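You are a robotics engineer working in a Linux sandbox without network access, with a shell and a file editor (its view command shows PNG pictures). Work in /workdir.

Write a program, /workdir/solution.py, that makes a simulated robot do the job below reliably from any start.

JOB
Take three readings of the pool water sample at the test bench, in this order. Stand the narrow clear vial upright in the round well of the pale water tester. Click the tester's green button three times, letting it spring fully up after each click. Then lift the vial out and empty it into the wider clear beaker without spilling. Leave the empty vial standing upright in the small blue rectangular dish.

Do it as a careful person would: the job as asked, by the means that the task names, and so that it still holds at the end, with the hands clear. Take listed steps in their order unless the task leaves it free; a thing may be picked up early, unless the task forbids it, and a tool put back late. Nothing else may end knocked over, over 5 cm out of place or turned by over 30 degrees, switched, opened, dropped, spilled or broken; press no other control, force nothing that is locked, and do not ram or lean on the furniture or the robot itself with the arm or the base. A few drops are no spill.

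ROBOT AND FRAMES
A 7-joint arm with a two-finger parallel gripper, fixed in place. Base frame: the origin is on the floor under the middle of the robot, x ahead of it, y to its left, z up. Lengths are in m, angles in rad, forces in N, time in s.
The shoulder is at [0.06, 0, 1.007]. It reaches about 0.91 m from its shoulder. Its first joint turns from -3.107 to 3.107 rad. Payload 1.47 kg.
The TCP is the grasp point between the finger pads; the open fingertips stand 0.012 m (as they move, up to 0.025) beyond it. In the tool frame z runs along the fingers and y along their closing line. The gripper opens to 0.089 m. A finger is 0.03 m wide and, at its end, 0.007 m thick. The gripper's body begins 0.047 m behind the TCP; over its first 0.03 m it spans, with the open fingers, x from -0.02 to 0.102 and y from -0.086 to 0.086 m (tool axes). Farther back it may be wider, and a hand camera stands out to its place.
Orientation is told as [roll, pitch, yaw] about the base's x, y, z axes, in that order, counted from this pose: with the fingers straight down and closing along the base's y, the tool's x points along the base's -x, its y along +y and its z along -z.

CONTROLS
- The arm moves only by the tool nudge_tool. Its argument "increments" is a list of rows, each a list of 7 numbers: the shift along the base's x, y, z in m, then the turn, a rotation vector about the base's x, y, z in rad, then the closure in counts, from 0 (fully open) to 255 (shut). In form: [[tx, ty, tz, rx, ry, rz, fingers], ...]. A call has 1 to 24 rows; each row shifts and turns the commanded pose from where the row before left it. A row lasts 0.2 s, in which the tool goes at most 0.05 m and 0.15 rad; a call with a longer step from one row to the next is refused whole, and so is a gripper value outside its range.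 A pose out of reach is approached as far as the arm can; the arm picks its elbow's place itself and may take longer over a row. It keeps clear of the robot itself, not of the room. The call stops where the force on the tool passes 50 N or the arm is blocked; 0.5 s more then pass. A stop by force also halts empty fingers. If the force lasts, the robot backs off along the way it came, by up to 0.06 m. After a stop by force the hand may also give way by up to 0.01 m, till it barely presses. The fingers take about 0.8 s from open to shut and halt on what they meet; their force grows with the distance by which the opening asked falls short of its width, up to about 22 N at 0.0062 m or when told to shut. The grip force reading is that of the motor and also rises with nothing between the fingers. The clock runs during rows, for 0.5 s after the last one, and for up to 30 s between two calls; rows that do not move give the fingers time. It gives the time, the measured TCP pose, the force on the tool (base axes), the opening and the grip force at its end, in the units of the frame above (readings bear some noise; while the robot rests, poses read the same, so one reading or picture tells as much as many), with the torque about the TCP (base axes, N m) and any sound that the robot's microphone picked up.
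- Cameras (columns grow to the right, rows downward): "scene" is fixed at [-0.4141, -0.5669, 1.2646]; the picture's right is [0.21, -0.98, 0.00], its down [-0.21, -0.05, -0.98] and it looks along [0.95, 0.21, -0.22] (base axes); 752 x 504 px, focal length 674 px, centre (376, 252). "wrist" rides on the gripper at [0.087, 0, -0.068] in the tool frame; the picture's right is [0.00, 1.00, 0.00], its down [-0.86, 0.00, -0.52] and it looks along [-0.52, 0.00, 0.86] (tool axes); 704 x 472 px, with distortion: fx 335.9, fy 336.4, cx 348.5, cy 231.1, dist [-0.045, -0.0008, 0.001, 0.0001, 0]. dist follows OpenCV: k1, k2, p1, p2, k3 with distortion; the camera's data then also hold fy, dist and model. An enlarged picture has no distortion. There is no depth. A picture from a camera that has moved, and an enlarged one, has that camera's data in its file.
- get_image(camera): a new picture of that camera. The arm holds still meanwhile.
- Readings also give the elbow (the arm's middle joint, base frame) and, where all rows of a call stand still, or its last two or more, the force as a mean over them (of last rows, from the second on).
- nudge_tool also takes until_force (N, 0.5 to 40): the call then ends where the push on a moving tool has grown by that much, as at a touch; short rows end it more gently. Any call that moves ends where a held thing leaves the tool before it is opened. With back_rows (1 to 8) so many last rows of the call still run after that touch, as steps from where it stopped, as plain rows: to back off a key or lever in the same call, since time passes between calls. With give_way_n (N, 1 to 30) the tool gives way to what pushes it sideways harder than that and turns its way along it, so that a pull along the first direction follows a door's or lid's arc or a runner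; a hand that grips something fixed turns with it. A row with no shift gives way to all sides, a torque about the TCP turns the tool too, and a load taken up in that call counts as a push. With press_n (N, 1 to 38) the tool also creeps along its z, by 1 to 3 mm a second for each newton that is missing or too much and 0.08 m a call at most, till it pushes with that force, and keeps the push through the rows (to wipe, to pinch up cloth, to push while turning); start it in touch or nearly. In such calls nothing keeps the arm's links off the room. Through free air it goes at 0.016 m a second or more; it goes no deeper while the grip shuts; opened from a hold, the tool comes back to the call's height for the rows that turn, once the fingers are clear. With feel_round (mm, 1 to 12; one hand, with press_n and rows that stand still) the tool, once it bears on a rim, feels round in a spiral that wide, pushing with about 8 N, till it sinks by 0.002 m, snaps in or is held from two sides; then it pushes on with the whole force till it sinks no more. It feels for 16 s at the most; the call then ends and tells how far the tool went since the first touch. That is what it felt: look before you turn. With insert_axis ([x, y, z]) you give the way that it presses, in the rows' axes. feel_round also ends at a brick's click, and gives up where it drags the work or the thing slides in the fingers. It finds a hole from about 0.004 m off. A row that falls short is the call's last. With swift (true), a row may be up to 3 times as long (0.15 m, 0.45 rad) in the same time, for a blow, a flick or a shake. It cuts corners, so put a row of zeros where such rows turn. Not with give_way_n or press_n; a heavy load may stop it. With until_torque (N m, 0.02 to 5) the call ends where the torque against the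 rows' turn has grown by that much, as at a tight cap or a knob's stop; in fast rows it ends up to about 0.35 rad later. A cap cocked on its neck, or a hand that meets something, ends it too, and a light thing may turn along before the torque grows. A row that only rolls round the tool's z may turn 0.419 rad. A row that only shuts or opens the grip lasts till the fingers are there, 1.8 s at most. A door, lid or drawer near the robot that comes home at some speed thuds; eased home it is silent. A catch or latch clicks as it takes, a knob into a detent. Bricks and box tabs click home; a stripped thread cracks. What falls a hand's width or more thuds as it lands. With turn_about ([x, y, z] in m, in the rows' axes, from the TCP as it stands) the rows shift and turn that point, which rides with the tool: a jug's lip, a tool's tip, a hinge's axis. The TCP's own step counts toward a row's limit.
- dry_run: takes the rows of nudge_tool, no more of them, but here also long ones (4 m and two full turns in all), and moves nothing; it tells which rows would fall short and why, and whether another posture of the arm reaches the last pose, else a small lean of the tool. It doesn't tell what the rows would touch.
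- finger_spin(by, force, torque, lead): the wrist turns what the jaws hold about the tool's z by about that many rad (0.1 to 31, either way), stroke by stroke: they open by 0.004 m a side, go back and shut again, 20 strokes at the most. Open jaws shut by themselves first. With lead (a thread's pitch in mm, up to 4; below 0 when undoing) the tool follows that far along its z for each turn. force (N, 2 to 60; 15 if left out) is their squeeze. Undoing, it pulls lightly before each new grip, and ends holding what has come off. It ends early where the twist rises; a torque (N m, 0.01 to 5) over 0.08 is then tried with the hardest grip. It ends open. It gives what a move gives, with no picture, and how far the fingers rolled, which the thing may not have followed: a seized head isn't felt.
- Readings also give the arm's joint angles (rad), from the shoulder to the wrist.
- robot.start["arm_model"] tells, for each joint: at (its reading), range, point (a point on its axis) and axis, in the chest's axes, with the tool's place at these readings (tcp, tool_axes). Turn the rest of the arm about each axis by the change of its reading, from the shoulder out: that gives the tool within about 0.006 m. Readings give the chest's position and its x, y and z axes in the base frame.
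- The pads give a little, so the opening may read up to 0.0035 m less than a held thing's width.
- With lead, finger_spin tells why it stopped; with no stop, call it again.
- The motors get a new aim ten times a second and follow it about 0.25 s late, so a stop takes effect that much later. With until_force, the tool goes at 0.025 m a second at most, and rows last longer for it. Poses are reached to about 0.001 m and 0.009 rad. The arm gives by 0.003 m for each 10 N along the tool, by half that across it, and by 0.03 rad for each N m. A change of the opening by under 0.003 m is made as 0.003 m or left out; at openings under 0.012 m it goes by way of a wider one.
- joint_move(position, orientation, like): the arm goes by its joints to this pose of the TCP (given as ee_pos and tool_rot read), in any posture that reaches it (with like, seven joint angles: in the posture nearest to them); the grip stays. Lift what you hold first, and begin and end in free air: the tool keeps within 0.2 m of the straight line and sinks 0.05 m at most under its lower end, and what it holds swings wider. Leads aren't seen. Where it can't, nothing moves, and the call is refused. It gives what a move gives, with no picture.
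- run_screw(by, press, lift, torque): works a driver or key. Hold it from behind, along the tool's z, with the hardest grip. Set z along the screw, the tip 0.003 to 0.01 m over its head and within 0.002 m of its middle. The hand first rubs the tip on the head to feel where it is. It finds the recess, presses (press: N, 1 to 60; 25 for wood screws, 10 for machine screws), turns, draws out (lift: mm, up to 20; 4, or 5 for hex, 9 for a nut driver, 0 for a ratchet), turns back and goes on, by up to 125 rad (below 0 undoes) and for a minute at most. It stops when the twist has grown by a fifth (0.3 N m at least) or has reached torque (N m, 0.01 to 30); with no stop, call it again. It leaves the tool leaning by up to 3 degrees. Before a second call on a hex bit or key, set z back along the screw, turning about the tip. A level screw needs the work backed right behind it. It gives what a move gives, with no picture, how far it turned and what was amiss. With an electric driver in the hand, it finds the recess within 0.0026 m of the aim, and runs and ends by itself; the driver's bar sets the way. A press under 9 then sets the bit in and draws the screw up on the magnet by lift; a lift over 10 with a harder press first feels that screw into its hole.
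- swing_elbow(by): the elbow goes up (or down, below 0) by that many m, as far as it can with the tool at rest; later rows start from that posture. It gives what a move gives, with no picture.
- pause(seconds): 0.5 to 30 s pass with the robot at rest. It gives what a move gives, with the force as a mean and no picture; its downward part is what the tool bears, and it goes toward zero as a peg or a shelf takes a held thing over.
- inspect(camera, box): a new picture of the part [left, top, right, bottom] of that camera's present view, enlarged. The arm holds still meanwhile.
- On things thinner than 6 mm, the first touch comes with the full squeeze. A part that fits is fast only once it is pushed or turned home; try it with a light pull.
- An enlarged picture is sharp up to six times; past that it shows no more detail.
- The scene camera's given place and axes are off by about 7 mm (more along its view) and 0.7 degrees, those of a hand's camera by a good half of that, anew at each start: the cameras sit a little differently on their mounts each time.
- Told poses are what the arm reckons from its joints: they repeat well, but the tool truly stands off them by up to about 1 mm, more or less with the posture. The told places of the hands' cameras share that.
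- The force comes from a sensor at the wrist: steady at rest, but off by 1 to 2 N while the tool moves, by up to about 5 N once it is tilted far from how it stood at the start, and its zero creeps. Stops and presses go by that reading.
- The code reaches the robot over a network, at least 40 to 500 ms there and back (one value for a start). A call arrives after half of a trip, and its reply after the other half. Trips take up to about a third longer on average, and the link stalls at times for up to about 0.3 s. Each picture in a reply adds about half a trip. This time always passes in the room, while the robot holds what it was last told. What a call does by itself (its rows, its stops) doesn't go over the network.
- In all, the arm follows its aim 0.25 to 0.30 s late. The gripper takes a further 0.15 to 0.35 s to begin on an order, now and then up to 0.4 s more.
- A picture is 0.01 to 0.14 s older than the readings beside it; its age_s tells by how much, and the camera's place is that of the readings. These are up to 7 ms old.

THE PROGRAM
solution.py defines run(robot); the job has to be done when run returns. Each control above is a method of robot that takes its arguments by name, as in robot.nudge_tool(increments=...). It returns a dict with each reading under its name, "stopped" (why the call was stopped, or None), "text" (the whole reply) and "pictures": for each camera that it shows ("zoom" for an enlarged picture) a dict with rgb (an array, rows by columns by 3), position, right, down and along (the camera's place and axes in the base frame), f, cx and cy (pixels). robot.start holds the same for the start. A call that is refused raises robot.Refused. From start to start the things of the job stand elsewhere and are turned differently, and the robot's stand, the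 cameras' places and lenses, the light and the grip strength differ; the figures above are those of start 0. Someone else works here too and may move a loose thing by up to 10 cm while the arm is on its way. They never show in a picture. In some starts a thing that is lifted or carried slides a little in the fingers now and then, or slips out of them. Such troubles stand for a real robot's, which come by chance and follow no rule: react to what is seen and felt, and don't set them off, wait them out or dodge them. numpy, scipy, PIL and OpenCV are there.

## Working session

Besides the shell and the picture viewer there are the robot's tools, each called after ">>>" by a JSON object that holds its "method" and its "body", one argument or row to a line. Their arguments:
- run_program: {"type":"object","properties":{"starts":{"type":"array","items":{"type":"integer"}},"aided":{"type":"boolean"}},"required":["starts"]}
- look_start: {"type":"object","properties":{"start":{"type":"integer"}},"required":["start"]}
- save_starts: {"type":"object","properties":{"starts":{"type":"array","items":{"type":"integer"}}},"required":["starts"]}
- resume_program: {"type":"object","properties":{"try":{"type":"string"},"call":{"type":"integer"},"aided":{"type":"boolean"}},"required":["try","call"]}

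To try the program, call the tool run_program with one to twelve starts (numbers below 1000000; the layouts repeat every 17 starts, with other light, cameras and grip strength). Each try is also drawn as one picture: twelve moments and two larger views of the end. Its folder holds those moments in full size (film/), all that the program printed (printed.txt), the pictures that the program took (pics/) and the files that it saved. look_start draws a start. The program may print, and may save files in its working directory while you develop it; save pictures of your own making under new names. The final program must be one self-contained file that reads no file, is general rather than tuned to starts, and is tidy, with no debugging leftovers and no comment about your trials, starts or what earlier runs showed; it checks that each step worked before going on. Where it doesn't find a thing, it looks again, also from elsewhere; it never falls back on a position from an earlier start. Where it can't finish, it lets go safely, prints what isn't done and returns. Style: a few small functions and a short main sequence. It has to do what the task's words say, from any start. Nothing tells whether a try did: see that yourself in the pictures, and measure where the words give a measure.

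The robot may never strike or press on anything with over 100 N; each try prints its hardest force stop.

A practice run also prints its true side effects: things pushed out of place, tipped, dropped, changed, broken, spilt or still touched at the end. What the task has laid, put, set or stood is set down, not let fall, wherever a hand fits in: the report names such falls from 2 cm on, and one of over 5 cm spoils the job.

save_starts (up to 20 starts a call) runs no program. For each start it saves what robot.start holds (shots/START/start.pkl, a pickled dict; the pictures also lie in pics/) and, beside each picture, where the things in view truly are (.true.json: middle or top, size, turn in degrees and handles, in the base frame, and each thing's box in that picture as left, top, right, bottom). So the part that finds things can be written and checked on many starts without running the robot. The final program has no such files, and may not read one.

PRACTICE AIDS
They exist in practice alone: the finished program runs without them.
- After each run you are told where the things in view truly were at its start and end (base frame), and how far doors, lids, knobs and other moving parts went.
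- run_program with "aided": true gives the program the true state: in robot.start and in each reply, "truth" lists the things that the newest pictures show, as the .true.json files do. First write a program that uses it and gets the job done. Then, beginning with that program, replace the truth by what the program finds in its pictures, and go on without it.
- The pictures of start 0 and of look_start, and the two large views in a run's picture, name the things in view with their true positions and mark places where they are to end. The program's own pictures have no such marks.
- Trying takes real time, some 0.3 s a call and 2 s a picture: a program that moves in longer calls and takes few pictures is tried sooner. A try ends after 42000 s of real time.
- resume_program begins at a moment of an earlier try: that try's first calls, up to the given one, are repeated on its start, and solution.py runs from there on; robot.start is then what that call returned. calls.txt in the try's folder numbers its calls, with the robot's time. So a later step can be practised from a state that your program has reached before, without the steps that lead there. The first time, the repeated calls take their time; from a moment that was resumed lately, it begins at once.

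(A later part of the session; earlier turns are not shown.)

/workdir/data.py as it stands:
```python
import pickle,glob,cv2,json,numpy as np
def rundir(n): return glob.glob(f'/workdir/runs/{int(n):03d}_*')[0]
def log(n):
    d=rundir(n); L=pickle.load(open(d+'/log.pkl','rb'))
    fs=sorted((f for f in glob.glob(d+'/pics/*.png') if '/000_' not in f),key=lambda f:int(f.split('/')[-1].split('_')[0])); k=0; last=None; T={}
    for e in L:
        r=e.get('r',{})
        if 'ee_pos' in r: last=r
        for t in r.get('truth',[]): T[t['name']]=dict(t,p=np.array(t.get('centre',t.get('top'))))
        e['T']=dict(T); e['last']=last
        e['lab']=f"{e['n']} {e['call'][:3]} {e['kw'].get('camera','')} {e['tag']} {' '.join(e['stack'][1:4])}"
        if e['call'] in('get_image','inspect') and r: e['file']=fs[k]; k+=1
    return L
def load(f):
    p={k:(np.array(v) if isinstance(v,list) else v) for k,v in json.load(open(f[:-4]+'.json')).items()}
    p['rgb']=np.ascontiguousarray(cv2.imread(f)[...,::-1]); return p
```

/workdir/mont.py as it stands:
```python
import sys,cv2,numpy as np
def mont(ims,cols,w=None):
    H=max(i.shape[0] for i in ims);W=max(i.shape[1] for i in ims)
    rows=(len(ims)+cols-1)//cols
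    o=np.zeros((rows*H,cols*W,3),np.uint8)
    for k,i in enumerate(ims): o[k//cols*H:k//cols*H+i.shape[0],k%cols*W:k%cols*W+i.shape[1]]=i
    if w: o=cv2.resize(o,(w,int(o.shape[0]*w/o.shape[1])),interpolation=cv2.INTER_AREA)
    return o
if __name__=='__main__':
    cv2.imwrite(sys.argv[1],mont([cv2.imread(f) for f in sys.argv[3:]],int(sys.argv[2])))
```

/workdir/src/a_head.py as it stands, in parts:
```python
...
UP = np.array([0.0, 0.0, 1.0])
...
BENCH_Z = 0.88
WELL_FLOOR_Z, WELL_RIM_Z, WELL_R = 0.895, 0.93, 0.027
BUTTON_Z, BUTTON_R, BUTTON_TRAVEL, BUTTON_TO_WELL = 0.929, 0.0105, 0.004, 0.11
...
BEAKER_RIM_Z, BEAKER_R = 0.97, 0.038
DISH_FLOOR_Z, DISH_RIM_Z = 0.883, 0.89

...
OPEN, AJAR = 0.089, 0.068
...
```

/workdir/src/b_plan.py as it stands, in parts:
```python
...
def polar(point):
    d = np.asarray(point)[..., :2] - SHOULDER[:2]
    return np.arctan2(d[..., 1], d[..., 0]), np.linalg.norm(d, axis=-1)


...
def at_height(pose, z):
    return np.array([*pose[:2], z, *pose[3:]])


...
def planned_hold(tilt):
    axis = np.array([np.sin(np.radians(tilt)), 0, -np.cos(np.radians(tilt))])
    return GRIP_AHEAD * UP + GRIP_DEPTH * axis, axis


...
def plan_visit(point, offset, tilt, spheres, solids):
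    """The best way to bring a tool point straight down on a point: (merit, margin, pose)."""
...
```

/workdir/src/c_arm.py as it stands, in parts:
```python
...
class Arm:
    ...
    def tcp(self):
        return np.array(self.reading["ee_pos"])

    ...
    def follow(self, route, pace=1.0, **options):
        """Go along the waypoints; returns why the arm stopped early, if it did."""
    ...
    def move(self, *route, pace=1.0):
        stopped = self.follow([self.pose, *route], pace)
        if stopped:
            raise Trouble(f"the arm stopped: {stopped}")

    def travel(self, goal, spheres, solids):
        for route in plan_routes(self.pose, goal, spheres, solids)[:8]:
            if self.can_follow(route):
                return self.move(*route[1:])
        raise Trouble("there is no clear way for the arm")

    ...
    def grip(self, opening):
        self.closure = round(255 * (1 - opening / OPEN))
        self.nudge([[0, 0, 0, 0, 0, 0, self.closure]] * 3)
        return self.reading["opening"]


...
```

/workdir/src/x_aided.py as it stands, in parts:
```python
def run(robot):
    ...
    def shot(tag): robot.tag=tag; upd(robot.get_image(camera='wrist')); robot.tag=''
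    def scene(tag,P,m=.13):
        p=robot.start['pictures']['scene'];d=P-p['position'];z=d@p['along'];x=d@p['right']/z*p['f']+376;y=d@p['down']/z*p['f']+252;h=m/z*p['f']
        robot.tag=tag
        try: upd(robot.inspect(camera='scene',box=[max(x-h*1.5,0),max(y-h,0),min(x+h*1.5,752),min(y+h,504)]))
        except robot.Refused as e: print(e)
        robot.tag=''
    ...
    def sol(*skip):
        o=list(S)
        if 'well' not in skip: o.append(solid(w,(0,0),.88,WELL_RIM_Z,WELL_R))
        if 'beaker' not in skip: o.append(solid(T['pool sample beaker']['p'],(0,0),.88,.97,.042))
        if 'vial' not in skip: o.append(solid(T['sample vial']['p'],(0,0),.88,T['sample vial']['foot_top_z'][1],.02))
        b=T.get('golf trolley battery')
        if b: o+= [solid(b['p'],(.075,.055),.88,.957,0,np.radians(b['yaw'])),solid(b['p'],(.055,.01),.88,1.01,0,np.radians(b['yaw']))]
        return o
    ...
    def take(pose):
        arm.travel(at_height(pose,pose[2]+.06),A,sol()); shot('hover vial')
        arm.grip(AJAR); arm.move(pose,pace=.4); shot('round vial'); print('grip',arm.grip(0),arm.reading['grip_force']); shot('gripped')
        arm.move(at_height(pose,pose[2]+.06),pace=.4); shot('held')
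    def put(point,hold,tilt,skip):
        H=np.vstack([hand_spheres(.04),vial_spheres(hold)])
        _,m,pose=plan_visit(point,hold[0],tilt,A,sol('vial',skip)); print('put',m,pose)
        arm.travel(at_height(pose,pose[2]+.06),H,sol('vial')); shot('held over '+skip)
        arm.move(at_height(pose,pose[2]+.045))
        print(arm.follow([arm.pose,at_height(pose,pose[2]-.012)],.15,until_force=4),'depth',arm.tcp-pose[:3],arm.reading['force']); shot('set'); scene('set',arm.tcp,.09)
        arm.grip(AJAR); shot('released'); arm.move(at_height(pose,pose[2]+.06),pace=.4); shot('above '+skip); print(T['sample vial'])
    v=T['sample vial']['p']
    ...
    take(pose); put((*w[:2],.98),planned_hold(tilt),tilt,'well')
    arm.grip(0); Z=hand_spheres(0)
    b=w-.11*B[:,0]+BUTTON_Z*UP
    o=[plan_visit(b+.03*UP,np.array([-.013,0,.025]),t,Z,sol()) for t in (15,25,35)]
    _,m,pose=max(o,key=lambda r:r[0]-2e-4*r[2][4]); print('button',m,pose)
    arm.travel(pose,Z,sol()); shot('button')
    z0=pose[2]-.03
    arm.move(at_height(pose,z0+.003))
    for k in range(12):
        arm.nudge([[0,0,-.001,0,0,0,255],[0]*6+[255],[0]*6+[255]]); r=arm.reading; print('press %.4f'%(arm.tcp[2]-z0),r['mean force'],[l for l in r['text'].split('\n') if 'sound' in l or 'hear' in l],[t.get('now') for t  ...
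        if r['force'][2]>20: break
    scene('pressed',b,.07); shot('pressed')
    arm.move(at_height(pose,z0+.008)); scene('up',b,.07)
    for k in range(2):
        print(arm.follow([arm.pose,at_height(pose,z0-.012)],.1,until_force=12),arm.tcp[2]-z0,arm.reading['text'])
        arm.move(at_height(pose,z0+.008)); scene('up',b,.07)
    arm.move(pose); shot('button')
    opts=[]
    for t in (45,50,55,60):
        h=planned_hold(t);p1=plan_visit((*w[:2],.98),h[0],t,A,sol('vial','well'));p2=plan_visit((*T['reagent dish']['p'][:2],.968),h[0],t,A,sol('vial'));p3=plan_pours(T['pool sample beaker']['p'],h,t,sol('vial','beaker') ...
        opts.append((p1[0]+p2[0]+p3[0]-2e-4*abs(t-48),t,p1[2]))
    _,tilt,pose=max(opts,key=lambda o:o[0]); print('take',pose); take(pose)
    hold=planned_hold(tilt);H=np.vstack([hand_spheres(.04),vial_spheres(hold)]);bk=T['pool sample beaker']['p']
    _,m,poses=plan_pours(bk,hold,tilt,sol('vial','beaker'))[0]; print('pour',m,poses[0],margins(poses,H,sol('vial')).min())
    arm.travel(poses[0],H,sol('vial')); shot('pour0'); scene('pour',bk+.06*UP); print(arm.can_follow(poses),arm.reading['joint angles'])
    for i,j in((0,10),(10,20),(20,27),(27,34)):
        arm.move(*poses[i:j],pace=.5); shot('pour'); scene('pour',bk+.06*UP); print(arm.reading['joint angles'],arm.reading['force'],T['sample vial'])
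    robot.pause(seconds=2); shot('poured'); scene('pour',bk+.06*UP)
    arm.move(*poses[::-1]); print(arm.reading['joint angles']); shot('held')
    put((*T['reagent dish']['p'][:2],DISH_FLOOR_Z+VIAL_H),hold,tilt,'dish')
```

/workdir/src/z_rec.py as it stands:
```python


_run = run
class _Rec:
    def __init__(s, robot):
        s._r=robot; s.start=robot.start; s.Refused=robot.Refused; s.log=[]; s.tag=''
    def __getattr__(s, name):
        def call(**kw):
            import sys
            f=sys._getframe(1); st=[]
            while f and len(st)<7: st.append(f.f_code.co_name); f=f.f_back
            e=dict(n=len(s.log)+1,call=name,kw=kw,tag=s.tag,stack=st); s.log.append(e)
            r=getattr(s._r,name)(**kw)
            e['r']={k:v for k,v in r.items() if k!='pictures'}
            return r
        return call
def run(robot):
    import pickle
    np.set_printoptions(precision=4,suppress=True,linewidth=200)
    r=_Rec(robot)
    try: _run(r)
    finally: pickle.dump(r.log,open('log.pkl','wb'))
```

View /workdir/v/a.png

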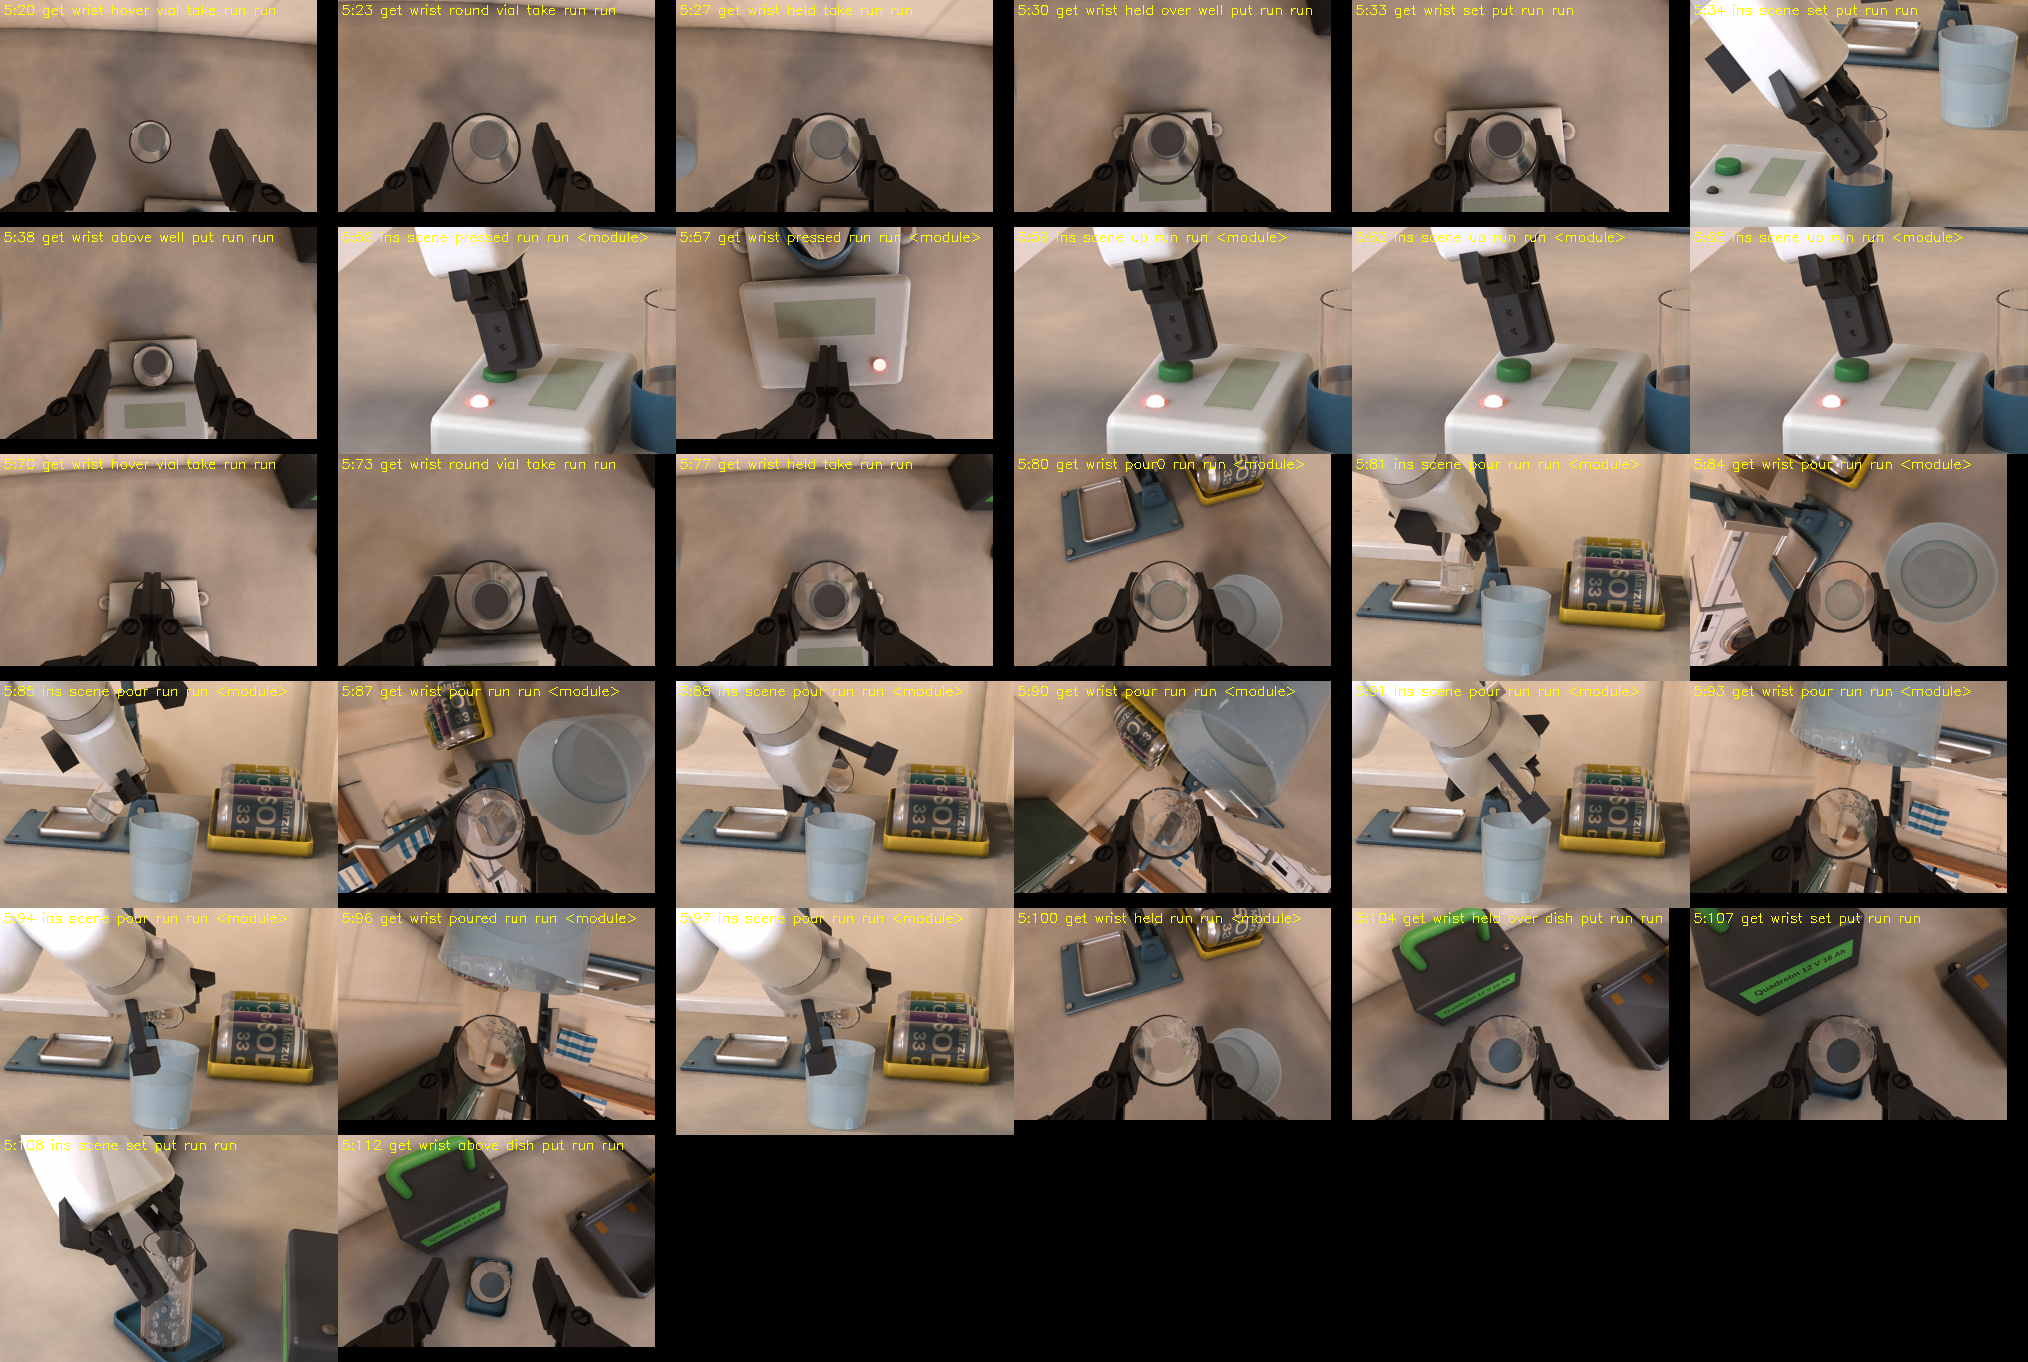

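```bash
cd /workdir; python - <<'E'
s=open('src/x_aided.py').read()
a=s.index("    for k in range(12):"); b=s.index("    arm.move(pose); shot('button')")
s=s[:a]+'''    for k in range(3):
        arm.follow([arm.pose,at_height(pose,z0-.012)],.1,until_force=12); print('click %.4f'%(arm.tcp[2]-z0),arm.reading['force'],arm.reading.get('heard'),[t.get('now') for t in arm.reading['truth'] if t['name']=='test button'],end=' ')
        arm.move(at_height(pose,z0+.008)); print(arm.reading.get('heard'))
'''+s[b:]
s=s.replace("arm.move(pose); shot('button')","arm.move(pose); arm.grip(AJAR)").replace("; scene('set',arm.tcp,.09)","").replace(" shot('released');","").replace("; shot('gripped')","")
s=s.replace("((0,10),(10,20),(20,27),(27,34))","((0,10),(10,34))").replace("; scene('pour',bk+.06*UP)","").replace(",T['sample vial'])",")").replace("print(T['sample vial'])","print(T['sample vial']['p'],T['sample vial']['tilt'])").replace("; shot('poured')","")
s=s.replace("""shot('hover vial')
""","""shot('hover vial')
        pose=plan_visit((*T['sample vial']['p'][:2],T['sample vial']['foot_top_z'][1]),planned_hold(pose[4])[0],pose[4],A,sol('vial','well'))[2]; arm.move(at_height(pose,pose[2]+.06))
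""")
s=s.replace("    put((*T['reagent dish']","""    d=T['reagent dish']['p'];az,ra=polar(d)
    pose=plan_visit(d+.165*UP,hold[0]+.075*np.cross(hold[1],[0,1,0]),tilt,H,sol('vial'))[2]; arm.travel(pose,H,sol('vial')); shot('held dishview')
    put((*T['reagent dish']""")
open('src/x_aided.py','w').write(s)
s=open('src/z_rec.py').read()
s=s.replace("""    try: _run(r)
""","""    import contextlib,traceback
    try:
        with open('out.txt','w') as f, contextlib.redirect_stdout(f): _run(r)
    except Exception: print(traceback.format_exc()[-330:])
""")
open('src/z_rec.py','w').write(s)
E
sed -i 's/^WELL_FLOOR_Z, WELL_RIM_Z, WELL_R = 0.895/WELL_FLOOR_Z, WELL_RIM_Z, WELL_R = 0.896/; s/^DISH_FLOOR_Z, DISH_RIM_Z = 0.883/DISH_FLOOR_Z, DISH_RIM_Z = 0.884/' src/a_head.py
cat src/a_head.py src/b_plan.py src/c_arm.py src/x_aided.py src/z_rec.py > solution.py
```

```text
(no output)
```

>>> {"method": "run_program", "body": {
  "starts": [0,2,4,5,6,9,10,12,13,15],
  "aided": true
}}

```text
start 0: the program ran to its end; ended at 125 s after 85 calls; force stops 0; side effects: none; picture: runs/006_start0/film.png
truly, at the start (base frame, m): sample vial middle [0.451, -0.745, 0.923], turned 180.0 degrees; water tester's well top [0.42, -0.595, 0.895], turned 180.0 degrees; test button middle [0.42, -0.485, 0.925], slid to -0.0 (shut 0.0, open 0.004); pool sample beaker middle [0.564, -0.693, 0.925], turned 118.0 degrees; reagent dish middle [0.322, -0.331, 0.885], turned -69.0 degrees
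truly, at the end (base frame, m): sample vial middle [0.321, -0.331, 0.927], turned -139.0 degrees; water tester's well top [0.42, -0.595, 0.895], turned 180.0 degrees; test button middle [0.42, -0.485, 0.925], slid to -0.0 (shut 0.0, open 0.004); pool sample beaker middle [0.564, -0.693, 0.925], turned 118.0 degrees; reagent dish middle [0.322, -0.331, 0.885], turned -69.0 degrees
truly, parts that move: test button slides from 0 (shut) to 4 (open) mm: -0 at the start, -0 to 2.8 on the way, -0 at the end; unions drawer slides from 0 (shut) to 121 (open) mm: 0 at the start, 0 to 0 on the way, 0 at the end; caps drawer slides from 0 (shut) to 121 (open) mm: 0 at the start, 0 to 0 on the way, 0 at the end; corks drawer slides from 0 (shut) to 121 (open) mm: 0 at the start, 0 to 0 on the way, 0 at the end; keys drawer slides from 0 (shut) to 121 (open) mm: 0 at the start, 0 to 0 on the way, 0 at the end; can press lever turns from 0 (shut) to 80 (open) degrees: -0 at the start, -0 to -0 on the way, -0 at the end; pins drawer slides from 0 (shut) to 121 (open) mm: 0 at the start, 0 to 0 on the way, 0 at the end

start 2: the program ran to its end; ended at 131 s after 85 calls; force stops 0; side effects: none; picture: runs/006_start2/film.png
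truly, at the start (base frame, m): sample vial middle [0.238, 0.278, 0.923], turned 152.0 degrees; water tester's well top [0.477, 0.435, 0.895], turned -45.0 degrees; test button middle [0.4, 0.357, 0.925], slid to -0.0 (shut 0.0, open 0.004); pool sample beaker middle [0.393, 0.561, 0.925], turned 151.0 degrees; reagent dish middle [0.407, 0.165, 0.885], turned 19.0 degrees
truly, at the end (base frame, m): sample vial middle [0.408, 0.169, 0.927], turned 120.0 degrees; water tester's well top [0.477, 0.435, 0.895], turned -45.0 degrees; test button middle [0.4, 0.357, 0.925], slid to -0.0 (shut 0.0, open 0.004); pool sample beaker middle [0.393, 0.561, 0.925], turned 151.0 degrees; reagent dish middle [0.407, 0.165, 0.885], turned 19.0 degrees; golf trolley battery middle [0.708, 0.156, 0.945], turned -45.0 degrees
truly, parts that move: test button slides from 0 (shut) to 4 (open) mm: -0 at the start, -0 to 4 on the way, -0 at the end; unions drawer slides from 0 (shut) to 121 (open) mm: 0 at the start, 0 to 0 on the way, 0 at the end; caps drawer slides from 0 (shut) to 121 (open) mm: 0 at the start, 0 to 0 on the way, 0 at the end; corks drawer slides from 0 (shut) to 121 (open) mm: 0 at the start, 0 to 0 on the way, 0 at the end; keys drawer slides from 0 (shut) to 121 (open) mm: 0 at the start, 0 to 0 on the way, 0 at the end; can press lever turns from 0 (shut) to 80 (open) degrees: -0 at the start, -0 to -0 on the way, -0 at the end; pins drawer slides from 0 (shut) to 121 (open) mm: 0 at the start, 0 to 0 on the way, 0 at the end; bulbs drawer slides from 0 (shut) to 121 (open) mm: 0 at the start, 0 to 0 on the way, 0 at the end

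start 4: the program ran to its end; ended at 134 s after 85 calls; force stops 0; side effects: none; picture: runs/006_start4/film.png
truly, at the start (base frame, m): sample vial middle [0.215, 0.344, 0.923], turned -14.0 degrees; water tester's well top [0.619, 0.293, 0.895], turned -45.0 degrees; test button middle [0.541, 0.216, 0.925], slid to -0.0 (shut 0.0, open 0.004); pool sample beaker middle [0.654, 0.494, 0.925], turned -75.0 degrees; reagent dish middle [0.386, 0.116, 0.885], turned 178.0 degrees
truly, at the end (base frame, m): sample vial middle [0.386, 0.116, 0.927], turned -63.0 degrees; water tester's well top [0.619, 0.293, 0.895], turned -45.0 degrees; test button middle [0.541, 0.216, 0.925], slid to -0.0 (shut 0.0, open 0.004); pool sample beaker middle [0.654, 0.494, 0.925], turned -75.0 degrees; reagent dish middle [0.386, 0.116, 0.885], turned 178.0 degrees
truly, parts that move: test button slides from 0 (shut) to 4 (open) mm: -0 at the start, -0 to 4 on the way, -0 at the end; unions drawer slides from 0 (shut) to 121 (open) mm: 0 at the start, 0 to 0 on the way, 0 at the end; caps drawer slides from 0 (shut) to 121 (open) mm: 0 at the start, 0 to 0 on the way, 0 at the end; corks drawer slides from 0 (shut) to 121 (open) mm: 0 at the start, 0 to 0 on the way, 0 at the end; keys drawer slides from 0 (shut) to 121 (open) mm: 0 at the start, 0 to 0 on the way, 0 at the end; can press lever turns from 0 (shut) to 80 (open) degrees: -0 at the start, -0 to -0 on the way, -0 at the end; pins drawer slides from 0 (shut) to 121 (open) mm: 0 at the start, 0 to 0 on the way, 0 at the end; bulbs drawer slides from 0 (shut) to 121 (open) mm: 0 at the start, 0 to 0 on the way, 0 at the end

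start 5: the program ran to its end; ended at 146 s after 85 calls; force stops 0; side effects: none; picture: runs/006_start5/film.png
truly, at the start (base frame, m): sample vial middle [0.288, 0.791, 0.923], turned -11.0 degrees; water tester's well top [0.336, 0.576, 0.895], turned -45.0 degrees; test button middle [0.258, 0.499, 0.925], slid to -0.0 (shut 0.0, open 0.004); pool sample beaker middle [0.414, 0.646, 0.925], turned -34.0 degrees; reagent dish middle [0.622, 0.615, 0.885], turned -37.0 degrees
truly, at the end (base frame, m): sample vial middle [0.622, 0.616, 0.927], turned -29.0 degrees; water tester's well top [0.336, 0.576, 0.895], turned -45.0 degrees; test button middle [0.258, 0.499, 0.925], slid to -0.0 (shut 0.0, open 0.004); pool sample beaker middle [0.414, 0.646, 0.925], turned -34.0 degrees; reagent dish middle [0.622, 0.615, 0.885], turned -37.0 degrees; golf trolley battery middle [0.753, 0.484, 0.945], turned -45.0 degrees; unions drawer middle [0.366, 0.832, 1.264], slid to 0.0 (shut 0.0, open 0.121); socket switch middle [0.898, 0.424, 1.267], turned to -7.0 degrees (shut -7.0, open 7.0); pH reducer bottle middle [0.564, 0.625, 1.47], turned -45.0 degrees; pH reducer bottle middle [0.651, 0.535, 1.47], turned -24.0 degrees; second socket switch middle [0.919, 0.403, 1.267], turned to 7.0 degrees (shut -7.0, open 7.0)
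truly, parts that move: test button slides from 0 (shut) to 4 (open) mm: -0 at the start, -0 to 3.7 on the way, -0 at the end; reagent drawer slides from 0 (shut) to 361 (open) mm: 0 at the start, 0 to 0 on the way, 0 at the end; unions drawer slides from 0 (shut) to 121 (open) mm: 0 at the start, 0 to 0 on the way, 0 at the end; socket switch turns from -7 (shut) to 7 (open) degrees: -7 at the start, -7 to -7 on the way, -7 at the end; caps drawer slides from 0 (shut) to 121 (open) mm: 0 at the start, 0 to 0 on the way, 0 at the end; corks drawer slides from 0 (shut) to 121 (open) mm: 0 at the start, 0 to 0 on the way, 0 at the end; keys drawer slides from 0 (shut) to 121 (open) mm: 0 at the start, 0 to 0 on the way, 0 at the end; can press lever turns from 0 (shut) to 80 (open) degrees: -0 at the start, -0 to -0 on the way, -0 at the end

start 6: the program ran to its end; ended at 150 s after 85 calls; force stops 0; side effects: none; picture: runs/006_start6/film.png
truly, at the start (base frame, m): sample vial middle [0.563, -0.592, 0.923], turned 177.0 degrees; water tester's well top [0.32, -0.795, 0.895], turned 180.0 degrees; test button middle [0.32, -0.685, 0.925], slid to -0.0 (shut 0.0, open 0.004); pool sample beaker middle [0.656, -0.58, 0.925], turned -147.0 degrees; reagent dish middle [0.323, -0.514, 0.885], turned 134.0 degrees
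truly, at the end (base frame, m): sample vial middle [0.322, -0.514, 0.927], turned 119.0 degrees; water tester's well top [0.32, -0.795, 0.895], turned 180.0 degrees; test button middle [0.32, -0.685, 0.925], slid to -0.0 (shut 0.0, open 0.004); pool sample beaker middle [0.656, -0.58, 0.925], turned -147.0 degrees; reagent dish middle [0.323, -0.514, 0.885], turned 134.0 degrees; golf trolley battery middle [-0.04, -0.709, 0.945], turned 180.0 degrees
truly, parts that move: test button slides from 0 (shut) to 4 (open) mm: -0 at the start, -0 to 4 on the way, -0 at the end; reagent drawer slides from 0 (shut) to 361 (open) mm: 0 at the start, 0 to 0 on the way, 0 at the end; unions drawer slides from 0 (shut) to 121 (open) mm: 0 at the start, 0 to 0 on the way, 0 at the end; caps drawer slides from 0 (shut) to 121 (open) mm: 0 at the start, 0 to 0 on the way, 0 at the end; can press lever turns from 0 (shut) to 80 (open) degrees: -0 at the start, -0 to -0 on the way, -0 at the end

start 9: the program ran to its end; ended at 125 s after 85 calls; force stops 0; side effects: none; picture: runs/006_start9/film.png
truly, at the start (base frame, m): sample vial middle [0.542, 0.115, 0.923], turned -5.0 degrees; water tester's well top [0.76, 0.223, 0.895], turned -45.0 degrees; test button middle [0.682, 0.145, 0.925], slid to -0.0 (shut 0.0, open 0.004); pool sample beaker middle [0.498, 0.214, 0.925], turned 31.0 degrees; reagent dish middle [0.8, -0.142, 0.885], turned 149.0 degrees
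truly, at the end (base frame, m): sample vial middle [0.801, -0.142, 0.927], turned -83.0 degrees; water tester's well top [0.76, 0.223, 0.895], turned -45.0 degrees; test button middle [0.682, 0.145, 0.925], slid to -0.0 (shut 0.0, open 0.004); pool sample beaker middle [0.498, 0.214, 0.925], turned 31.0 degrees; reagent dish middle [0.8, -0.142, 0.885], turned 149.0 degrees; golf trolley battery middle [0.957, -0.089, 0.945], turned -45.0 degrees
truly, parts that move: test button slides from 0 (shut) to 4 (open) mm: -0 at the start, -0 to 4 on the way, -0 at the end; unions drawer slides from 0 (shut) to 121 (open) mm: 0 at the start, 0 to 0 on the way, 0 at the end; caps drawer slides from 0 (shut) to 121 (open) mm: 0 at the start, 0 to 0 on the way, 0 at the end; corks drawer slides from 0 (shut) to 121 (open) mm: 0 at the start, 0 to 0 on the way, 0 at the end; keys drawer slides from 0 (shut) to 121 (open) mm: 0 at the start, 0 to 0 on the way, 0 at the end; can press lever turns from 0 (shut) to 80 (open) degrees: -0 at the start, -0 to -0 on the way, -0 at the end; pins drawer slides from 0 (shut) to 121 (open) mm: 0 at the start, 0 to 0 on the way, 0 at the end; bulbs drawer slides from 0 (shut) to 121 (open) mm: 0 at the start, 0 to 0 on the way, 0 at the end

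start 10: the program ran to its end; ended at 130 s after 86 calls; force stops 0; side effects: none; picture: runs/006_start10/film.png
truly, at the start (base frame, m): sample vial middle [0.728, 0.363, 0.923], turned -92.0 degrees; water tester's well top [0.689, 0.152, 0.895], turned -45.0 degrees; test button middle [0.612, 0.074, 0.925], slid to -0.0 (shut 0.0, open 0.004); pool sample beaker middle [0.516, 0.474, 0.925], turned 90.0 degrees; reagent dish middle [0.887, 0.061, 0.885], turned 153.0 degrees; can press lever middle [0.311, 0.537, 1.072], turned to -0.0 degrees (shut 0.0, open 80.0); pins drawer middle [0.493, 0.634, 1.264], slid to 0.0 (shut 0.0, open 0.121); corks drawer middle [0.606, 0.521, 1.264], slid to 0.0 (shut 0.0, open 0.121); bulbs drawer middle [0.493, 0.634, 1.364], slid to 0.0 (shut 0.0, open 0.121); keys drawer middle [0.606, 0.521, 1.364], slid to 0.0 (shut 0.0, open 0.121); wicks drawer middle [0.38, 0.747, 1.264], slid to 0.0 (shut 0.0, open 0.121); drippers drawer middle [0.38, 0.747, 1.364], slid to 0.0 (shut 0.0, open 0.121); unions drawer middle [0.719, 0.408, 1.264], slid to 0.0 (shut 0.0, open 0.121)
truly, at the end (base frame, m): sample vial middle [0.888, 0.062, 0.927], turned -115.0 degrees; water tester's well top [0.689, 0.152, 0.895], turned -45.0 degrees; test button middle [0.612, 0.074, 0.925], slid to -0.0 (shut 0.0, open 0.004); pool sample beaker middle [0.516, 0.474, 0.925], turned 90.0 degrees; reagent dish middle [0.887, 0.061, 0.885], turned 153.0 degrees; golf trolley battery middle [1.042, -0.004, 0.945], turned -45.0 degrees; reagent drawer middle [0.613, 0.047, 0.744], slid to 0.0 (shut 0.0, open 0.361)
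truly, parts that move: test button slides from 0 (shut) to 4 (open) mm: -0 at the start, -0 to 4 on the way, -0 at the end; can press lever turns from 0 (shut) to 80 (open) degrees: -0 at the start, -0 to -0 on the way, -0 at the end; pins drawer slides from 0 (shut) to 121 (open) mm: 0 at the start, 0 to 0 on the way, 0 at the end; corks drawer slides from 0 (shut) to 121 (open) mm: 0 at the start, 0 to 0 on the way, 0 at the end; bulbs drawer slides from 0 (shut) to 121 (open) mm: 0 at the start, 0 to 0 on the way, 0 at the end; keys drawer slides from 0 (shut) to 121 (open) mm: 0 at the start, 0 to 0 on the way, 0 at the end; wicks drawer slides from 0 (shut) to 121 (open) mm: 0 at the start, 0 to 0 on the way, 0 at the end; drippers drawer slides from 0 (shut) to 121 (open) mm: 0 at the start, 0 to 0 on the way, 0 at the end

start 12: the program ran to its end; ended at 136 s after 85 calls; force stops 0; side effects: none; picture: runs/006_start12/film.png
truly, at the start (base frame, m): sample vial middle [0.164, 0.747, 0.923], turned 8.0 degrees; water tester's well top [0.336, 0.647, 0.895], turned -45.0 degrees; test button middle [0.258, 0.569, 0.925], slid to -0.0 (shut 0.0, open 0.004); pool sample beaker middle [0.192, 0.865, 0.925], turned 8.0 degrees; reagent dish middle [0.404, 0.697, 0.885], turned 173.0 degrees
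truly, at the end (base frame, m): sample vial middle [0.405, 0.697, 0.927], turned -10.0 degrees; water tester's well top [0.336, 0.647, 0.895], turned -45.0 degrees; test button middle [0.258, 0.569, 0.925], slid to -0.0 (shut 0.0, open 0.004); pool sample beaker middle [0.192, 0.865, 0.925], turned 8.0 degrees; reagent dish middle [0.404, 0.697, 0.885], turned 173.0 degrees; unions drawer middle [0.366, 0.903, 1.264], slid to 0.0 (shut 0.0, open 0.121); golf trolley battery middle [0.756, 0.558, 0.945], turned -45.0 degrees; caps drawer middle [0.366, 0.903, 1.364], slid to 0.0 (shut 0.0, open 0.121); corks drawer middle [0.253, 1.016, 1.264], slid to 0.0 (shut 0.0, open 0.121)
truly, parts that move: test button slides from 0 (shut) to 4 (open) mm: -0 at the start, -0 to 4 on the way, -0 at the end; unions drawer slides from 0 (shut) to 121 (open) mm: 0 at the start, 0 to 0 on the way, 0 at the end; caps drawer slides from 0 (shut) to 121 (open) mm: 0 at the start, 0 to 0 on the way, 0 at the end; corks drawer slides from 0 (shut) to 121 (open) mm: 0 at the start, 0 to 0 on the way, 0 at the end; keys drawer slides from 0 (shut) to 121 (open) mm: 0 at the start, 0 to 0 on the way, 0 at the end; hooks drawer slides from 0 (shut) to 121 (open) mm: 0 at the start, 0 to 0 on the way, 0 at the end; can press lever turns from 0 (shut) to 80 (open) degrees: -0 at the start, -0 to -0 on the way, -0 at the end; pins drawer slides from 0 (shut) to 121 (open) mm: 0 at the start, 0 to 0 on the way, 0 at the end

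start 13: the program ran to its end; ended at 124 s after 85 calls; force stops 0; side effects: none; picture: runs/006_start13/film.png
truly, at the start (base frame, m): sample vial middle [0.667, -0.354, 0.923], turned -135.0 degrees; water tester's well top [0.364, -0.548, 0.895], turned -135.0 degrees; test button middle [0.287, -0.47, 0.925], slid to -0.0 (shut 0.0, open 0.004); pool sample beaker middle [0.579, -0.629, 0.925], turned 98.0 degrees; reagent dish middle [0.085, -0.816, 0.885], turned -124.0 degrees
truly, at the end (base frame, m): sample vial middle [0.085, -0.815, 0.927], turned 166.0 degrees; water tester's well top [0.364, -0.548, 0.895], turned -135.0 degrees; test button middle [0.287, -0.47, 0.925], slid to -0.0 (shut 0.0, open 0.004); pool sample beaker middle [0.579, -0.629, 0.925], turned 98.0 degrees; reagent dish middle [0.085, -0.816, 0.885], turned -124.0 degrees; golf trolley battery middle [0.274, -0.967, 0.945], turned -135.0 degrees; washer drawer middle [-0.137, -0.867, 0.744], slid to 0.0 (shut 0.0, open 0.361); charger switch middle [-0.199, -1.031, 0.906], turned to -0.0 degrees (shut 0.0, open 36.0); socket switch middle [0.212, -1.11, 1.267], turned to -7.0 degrees (shut -7.0, open 7.0); second socket switch middle [0.191, -1.131, 1.267], turned to 7.0 degrees (shut -7.0, open 7.0)
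truly, parts that move: test button slides from 0 (shut) to 4 (open) mm: -0 at the start, -0 to 2.8 on the way, -0 at the end; reagent drawer slides from 0 (shut) to 361 (open) mm: 0 at the start, 0 to 0 on the way, 0 at the end; unions drawer slides from 0 (shut) to 121 (open) mm: 0 at the start, 0 to 0 on the way, 0 at the end; caps drawer slides from 0 (shut) to 121 (open) mm: 0 at the start, 0 to 0 on the way, 0 at the end; corks drawer slides from 0 (shut) to 121 (open) mm: 0 at the start, 0 to 0 on the way, 0 at the end; keys drawer slides from 0 (shut) to 121 (open) mm: 0 at the start, 0 to 0 on the way, 0 at the end; can press lever turns from 0 (shut) to 80 (open) degrees: -0 at the start, -0 to -0 on the way, -0 at the end; washer drawer slides from 0 (shut) to 361 (open) mm: 0 at the start, 0 to 0 on the way, 0 at the end

start 15: the program ran to its end; ended at 152 s after 87 calls; force stops 0; side effects: none; picture: runs/006_start15/film.png
truly, at the start (base frame, m): sample vial middle [0.426, 0.256, 0.923], turned 36.0 degrees; water tester's well top [0.595, 0.32, 0.895], turned -90.0 degrees; test button middle [0.485, 0.32, 0.925], slid to -0.0 (shut 0.0, open 0.004); pool sample beaker middle [0.357, 0.53, 0.925], turned 148.0 degrees; reagent dish middle [0.316, 0.182, 0.885], turned -116.0 degrees
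truly, at the end (base frame, m): sample vial middle [0.316, 0.184, 0.927], turned 110.0 degrees; water tester's well top [0.595, 0.32, 0.895], turned -90.0 degrees; test button middle [0.485, 0.32, 0.925], slid to -0.0 (shut 0.0, open 0.004); pool sample beaker middle [0.357, 0.53, 0.925], turned 148.0 degrees; reagent dish middle [0.316, 0.182, 0.885], turned -116.0 degrees; golf trolley battery middle [0.519, -0.04, 0.945], turned -90.0 degrees
truly, parts that move: test button slides from 0 (shut) to 4 (open) mm: -0 at the start, -0 to 4 on the way, -0 at the end; can press lever turns from 0 (shut) to 80 (open) degrees: -0 at the start, -0 to -0 on the way, -0 at the end
```

```bash
cd /workdir; sed -i "s|^def rundir(n): .*|def rundir(n):\n    n=str(n).split('.'); return sorted(glob.glob(f'/workdir/runs/{int(n[0]):03d}_start'+(n[1] if len(n)>1 else '*')))[0]\ndef runs(n): return [f'{n}.'+d.split('start')[-1] for d in sorted(glob.glob(f'/workdir/runs/{int(n):03d}_*'),key=lambda d:int(d.split('start')[-1]))]|" data.py
for s in 0 2 5 10 13; do grep click runs/006_start$s/out.txt | tr '\n' ';'; echo; done; python - <<'E'
import sys; sys.path.insert(0,'/workdir')
from data import *
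from scipy.spatial.transform import Rotation as Rot
np.set_printoptions(precision=1,suppress=True,linewidth=200)
for n in runs(6):
    L=log(n);J=np.array([e['r']['joint angles'] for e in L if 'joint angles' in e['r']])
    o=[]
    for e in L:
        if 'held' in e['tag']:
            r=e['last'];R=Rot.from_euler('xyz',r['tool_rot']).as_matrix()@np.diag([-1,1,-1]);v=e['T']['sample vial'];o.append(f"{(R.T@(v['p']-r['ee_pos'])*1e3).round().astype(int)}{v['tilt']}")
    print(n,abs(J).max(0)[[0,2,4,6]],J[:,5].min(),*o)
E
```

```text
click -0.0023 [0.0, 0.4, 3.1] click [0.0028] None;click -0.0024 [0.1, 0.2, 3.3] click [0.0028] None;click -0.0023 [0.1, 0.4, 3.0] click [0.0027] None;
click -0.0045 [-1.6, -1.7, 10.2] click [0.004] None;click -0.0034 [-0.6, -0.7, 3.1] click [0.003] None;click -0.0034 [-1.0, -0.7, 2.7] click [0.003] None;
click -0.0034 [-0.4, -0.8, 2.1] click [0.0035] None;click -0.0040 [0.1, -0.2, 2.3] click [0.0037] None;click -0.0040 [-0.4, -0.6, 2.5] click [0.0036] None;
click -0.0049 [-4.2, -1.2, 10.4] click [0.004] None;click -0.0048 [-1.2, -1.0, 10.1] click [0.004] None;click -0.0048 [-1.3, -1.2, 9.6] click [0.004] None;
click -0.0033 [-0.6, 0.8, 3.7] click [0.0028] None;click -0.0034 [-0.8, 0.7, 3.5] click [0.0028] None;click -0.0035 [-0.7, 0.8, 3.4] click [0.0028] None;
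6.0 [1.4 0.3 1.2 2. ] -0.112 [-14   1  24]0 [-13   2  24]0 [-15   1  23]0 [-15   2  22]0 [-14   1  22]0 [-14   1  22]0
6.2 [1.4 0.7 1.4 2. ] -0.215 [-14   0  25]0 [-15   1  26]3 [-15  -1  24]1 [-18   0  24]3 [-18   0  23]6 [-18   0  23]5
6.4 [1.4 0.5 1.3 2. ] -0.206 [-14   0  26]0 [-14   1  25]1 [-15   2  22]1 [-16   1  22]1 [-18   0  22]3 [-18   0  22]2
6.5 [1.3 0.8 1.1 1.3] -0.175 [-12   0  25]1 [-12  -1  25]0 [-15   0  23]0 [-15   0  23]1 [-15  -1  23]1 [-15   0  23]2
6.6 [1.6 0.5 1.  1.5] -0.288 [-14   0  23]1 [-14   0  23]0 [-15   0  24]0 [-16   0  24]1 [-16   0  23]0 [-16  -1  23]1
6.9 [1.3 0.9 1.2 1.7] 0.079 [-12   0  24]0 [-12   0  24]1 [-16   1  21]1 [-16   0  22]2 [-18   0  20]6 [-18   0  21]6
6.10 [0.5 0.4 1.3 1.6] -0.175 [-13   0  25]1 [-13   0  24]0 [-15   0  23]0 [-16   0  23]0 [-16   0  23]0 [-15  -1  23]0
6.12 [1.4 0.3 0.8 2. ] -0.101 [-13   0  25]0 [-13   0  24]0 [-15   0  23]0 [-15   0  22]0 [-15   0  23]0 [-14   0  23]0
6.13 [1.3 1.4 1.8 2. ] -0.531 [-13   0  24]0 [-13   1  25]0 [-16   0  20]1 [-17   1  20]0 [-16   0  20]0 [-17   0  20]1
6.15 [1.6 1.1 1.5 1.6] -0.202 [-9  0 26]0 [-10   0  26]0 [-16  -1  22]0 [-16   0  23]3 [-17   0  23]3 [-17   0  23]4
```

```bash
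cd /workdir; python - <<'E'
import sys; sys.path.insert(0,'/workdir')
from data import *
from mont import mont
ims=[]
for n in runs(6):
    L=log(n); P=[e['T']['sample vial']['p'] for e in L[:24]]; print(n,np.ptp(P,axis=0),end=' ')
for n in ['6.2','6.9','6.13']:
    for e in log(n):
        if 'file' in e and ('held' in e['tag']):
            ims.append(cv2.resize(cv2.imread(e['file'])[210:430,240:460],None,fx=1.5,fy=1.5,interpolation=cv2.INTER_CUBIC))
cv2.imwrite('v/a.png',mont(ims,6))
E
```

```text
6.0 [0. 0. 0.] 6.2 [0. 0. 0.] 6.4 [0. 0. 0.] 6.5 [0. 0. 0.] 6.6 [0. 0. 0.] 6.9 [0. 0. 0.] 6.10 [0. 0. 0.] 6.12 [0. 0. 0.] 6.13 [0. 0. 0.] 6.15 [0. 0. 0.] 
```

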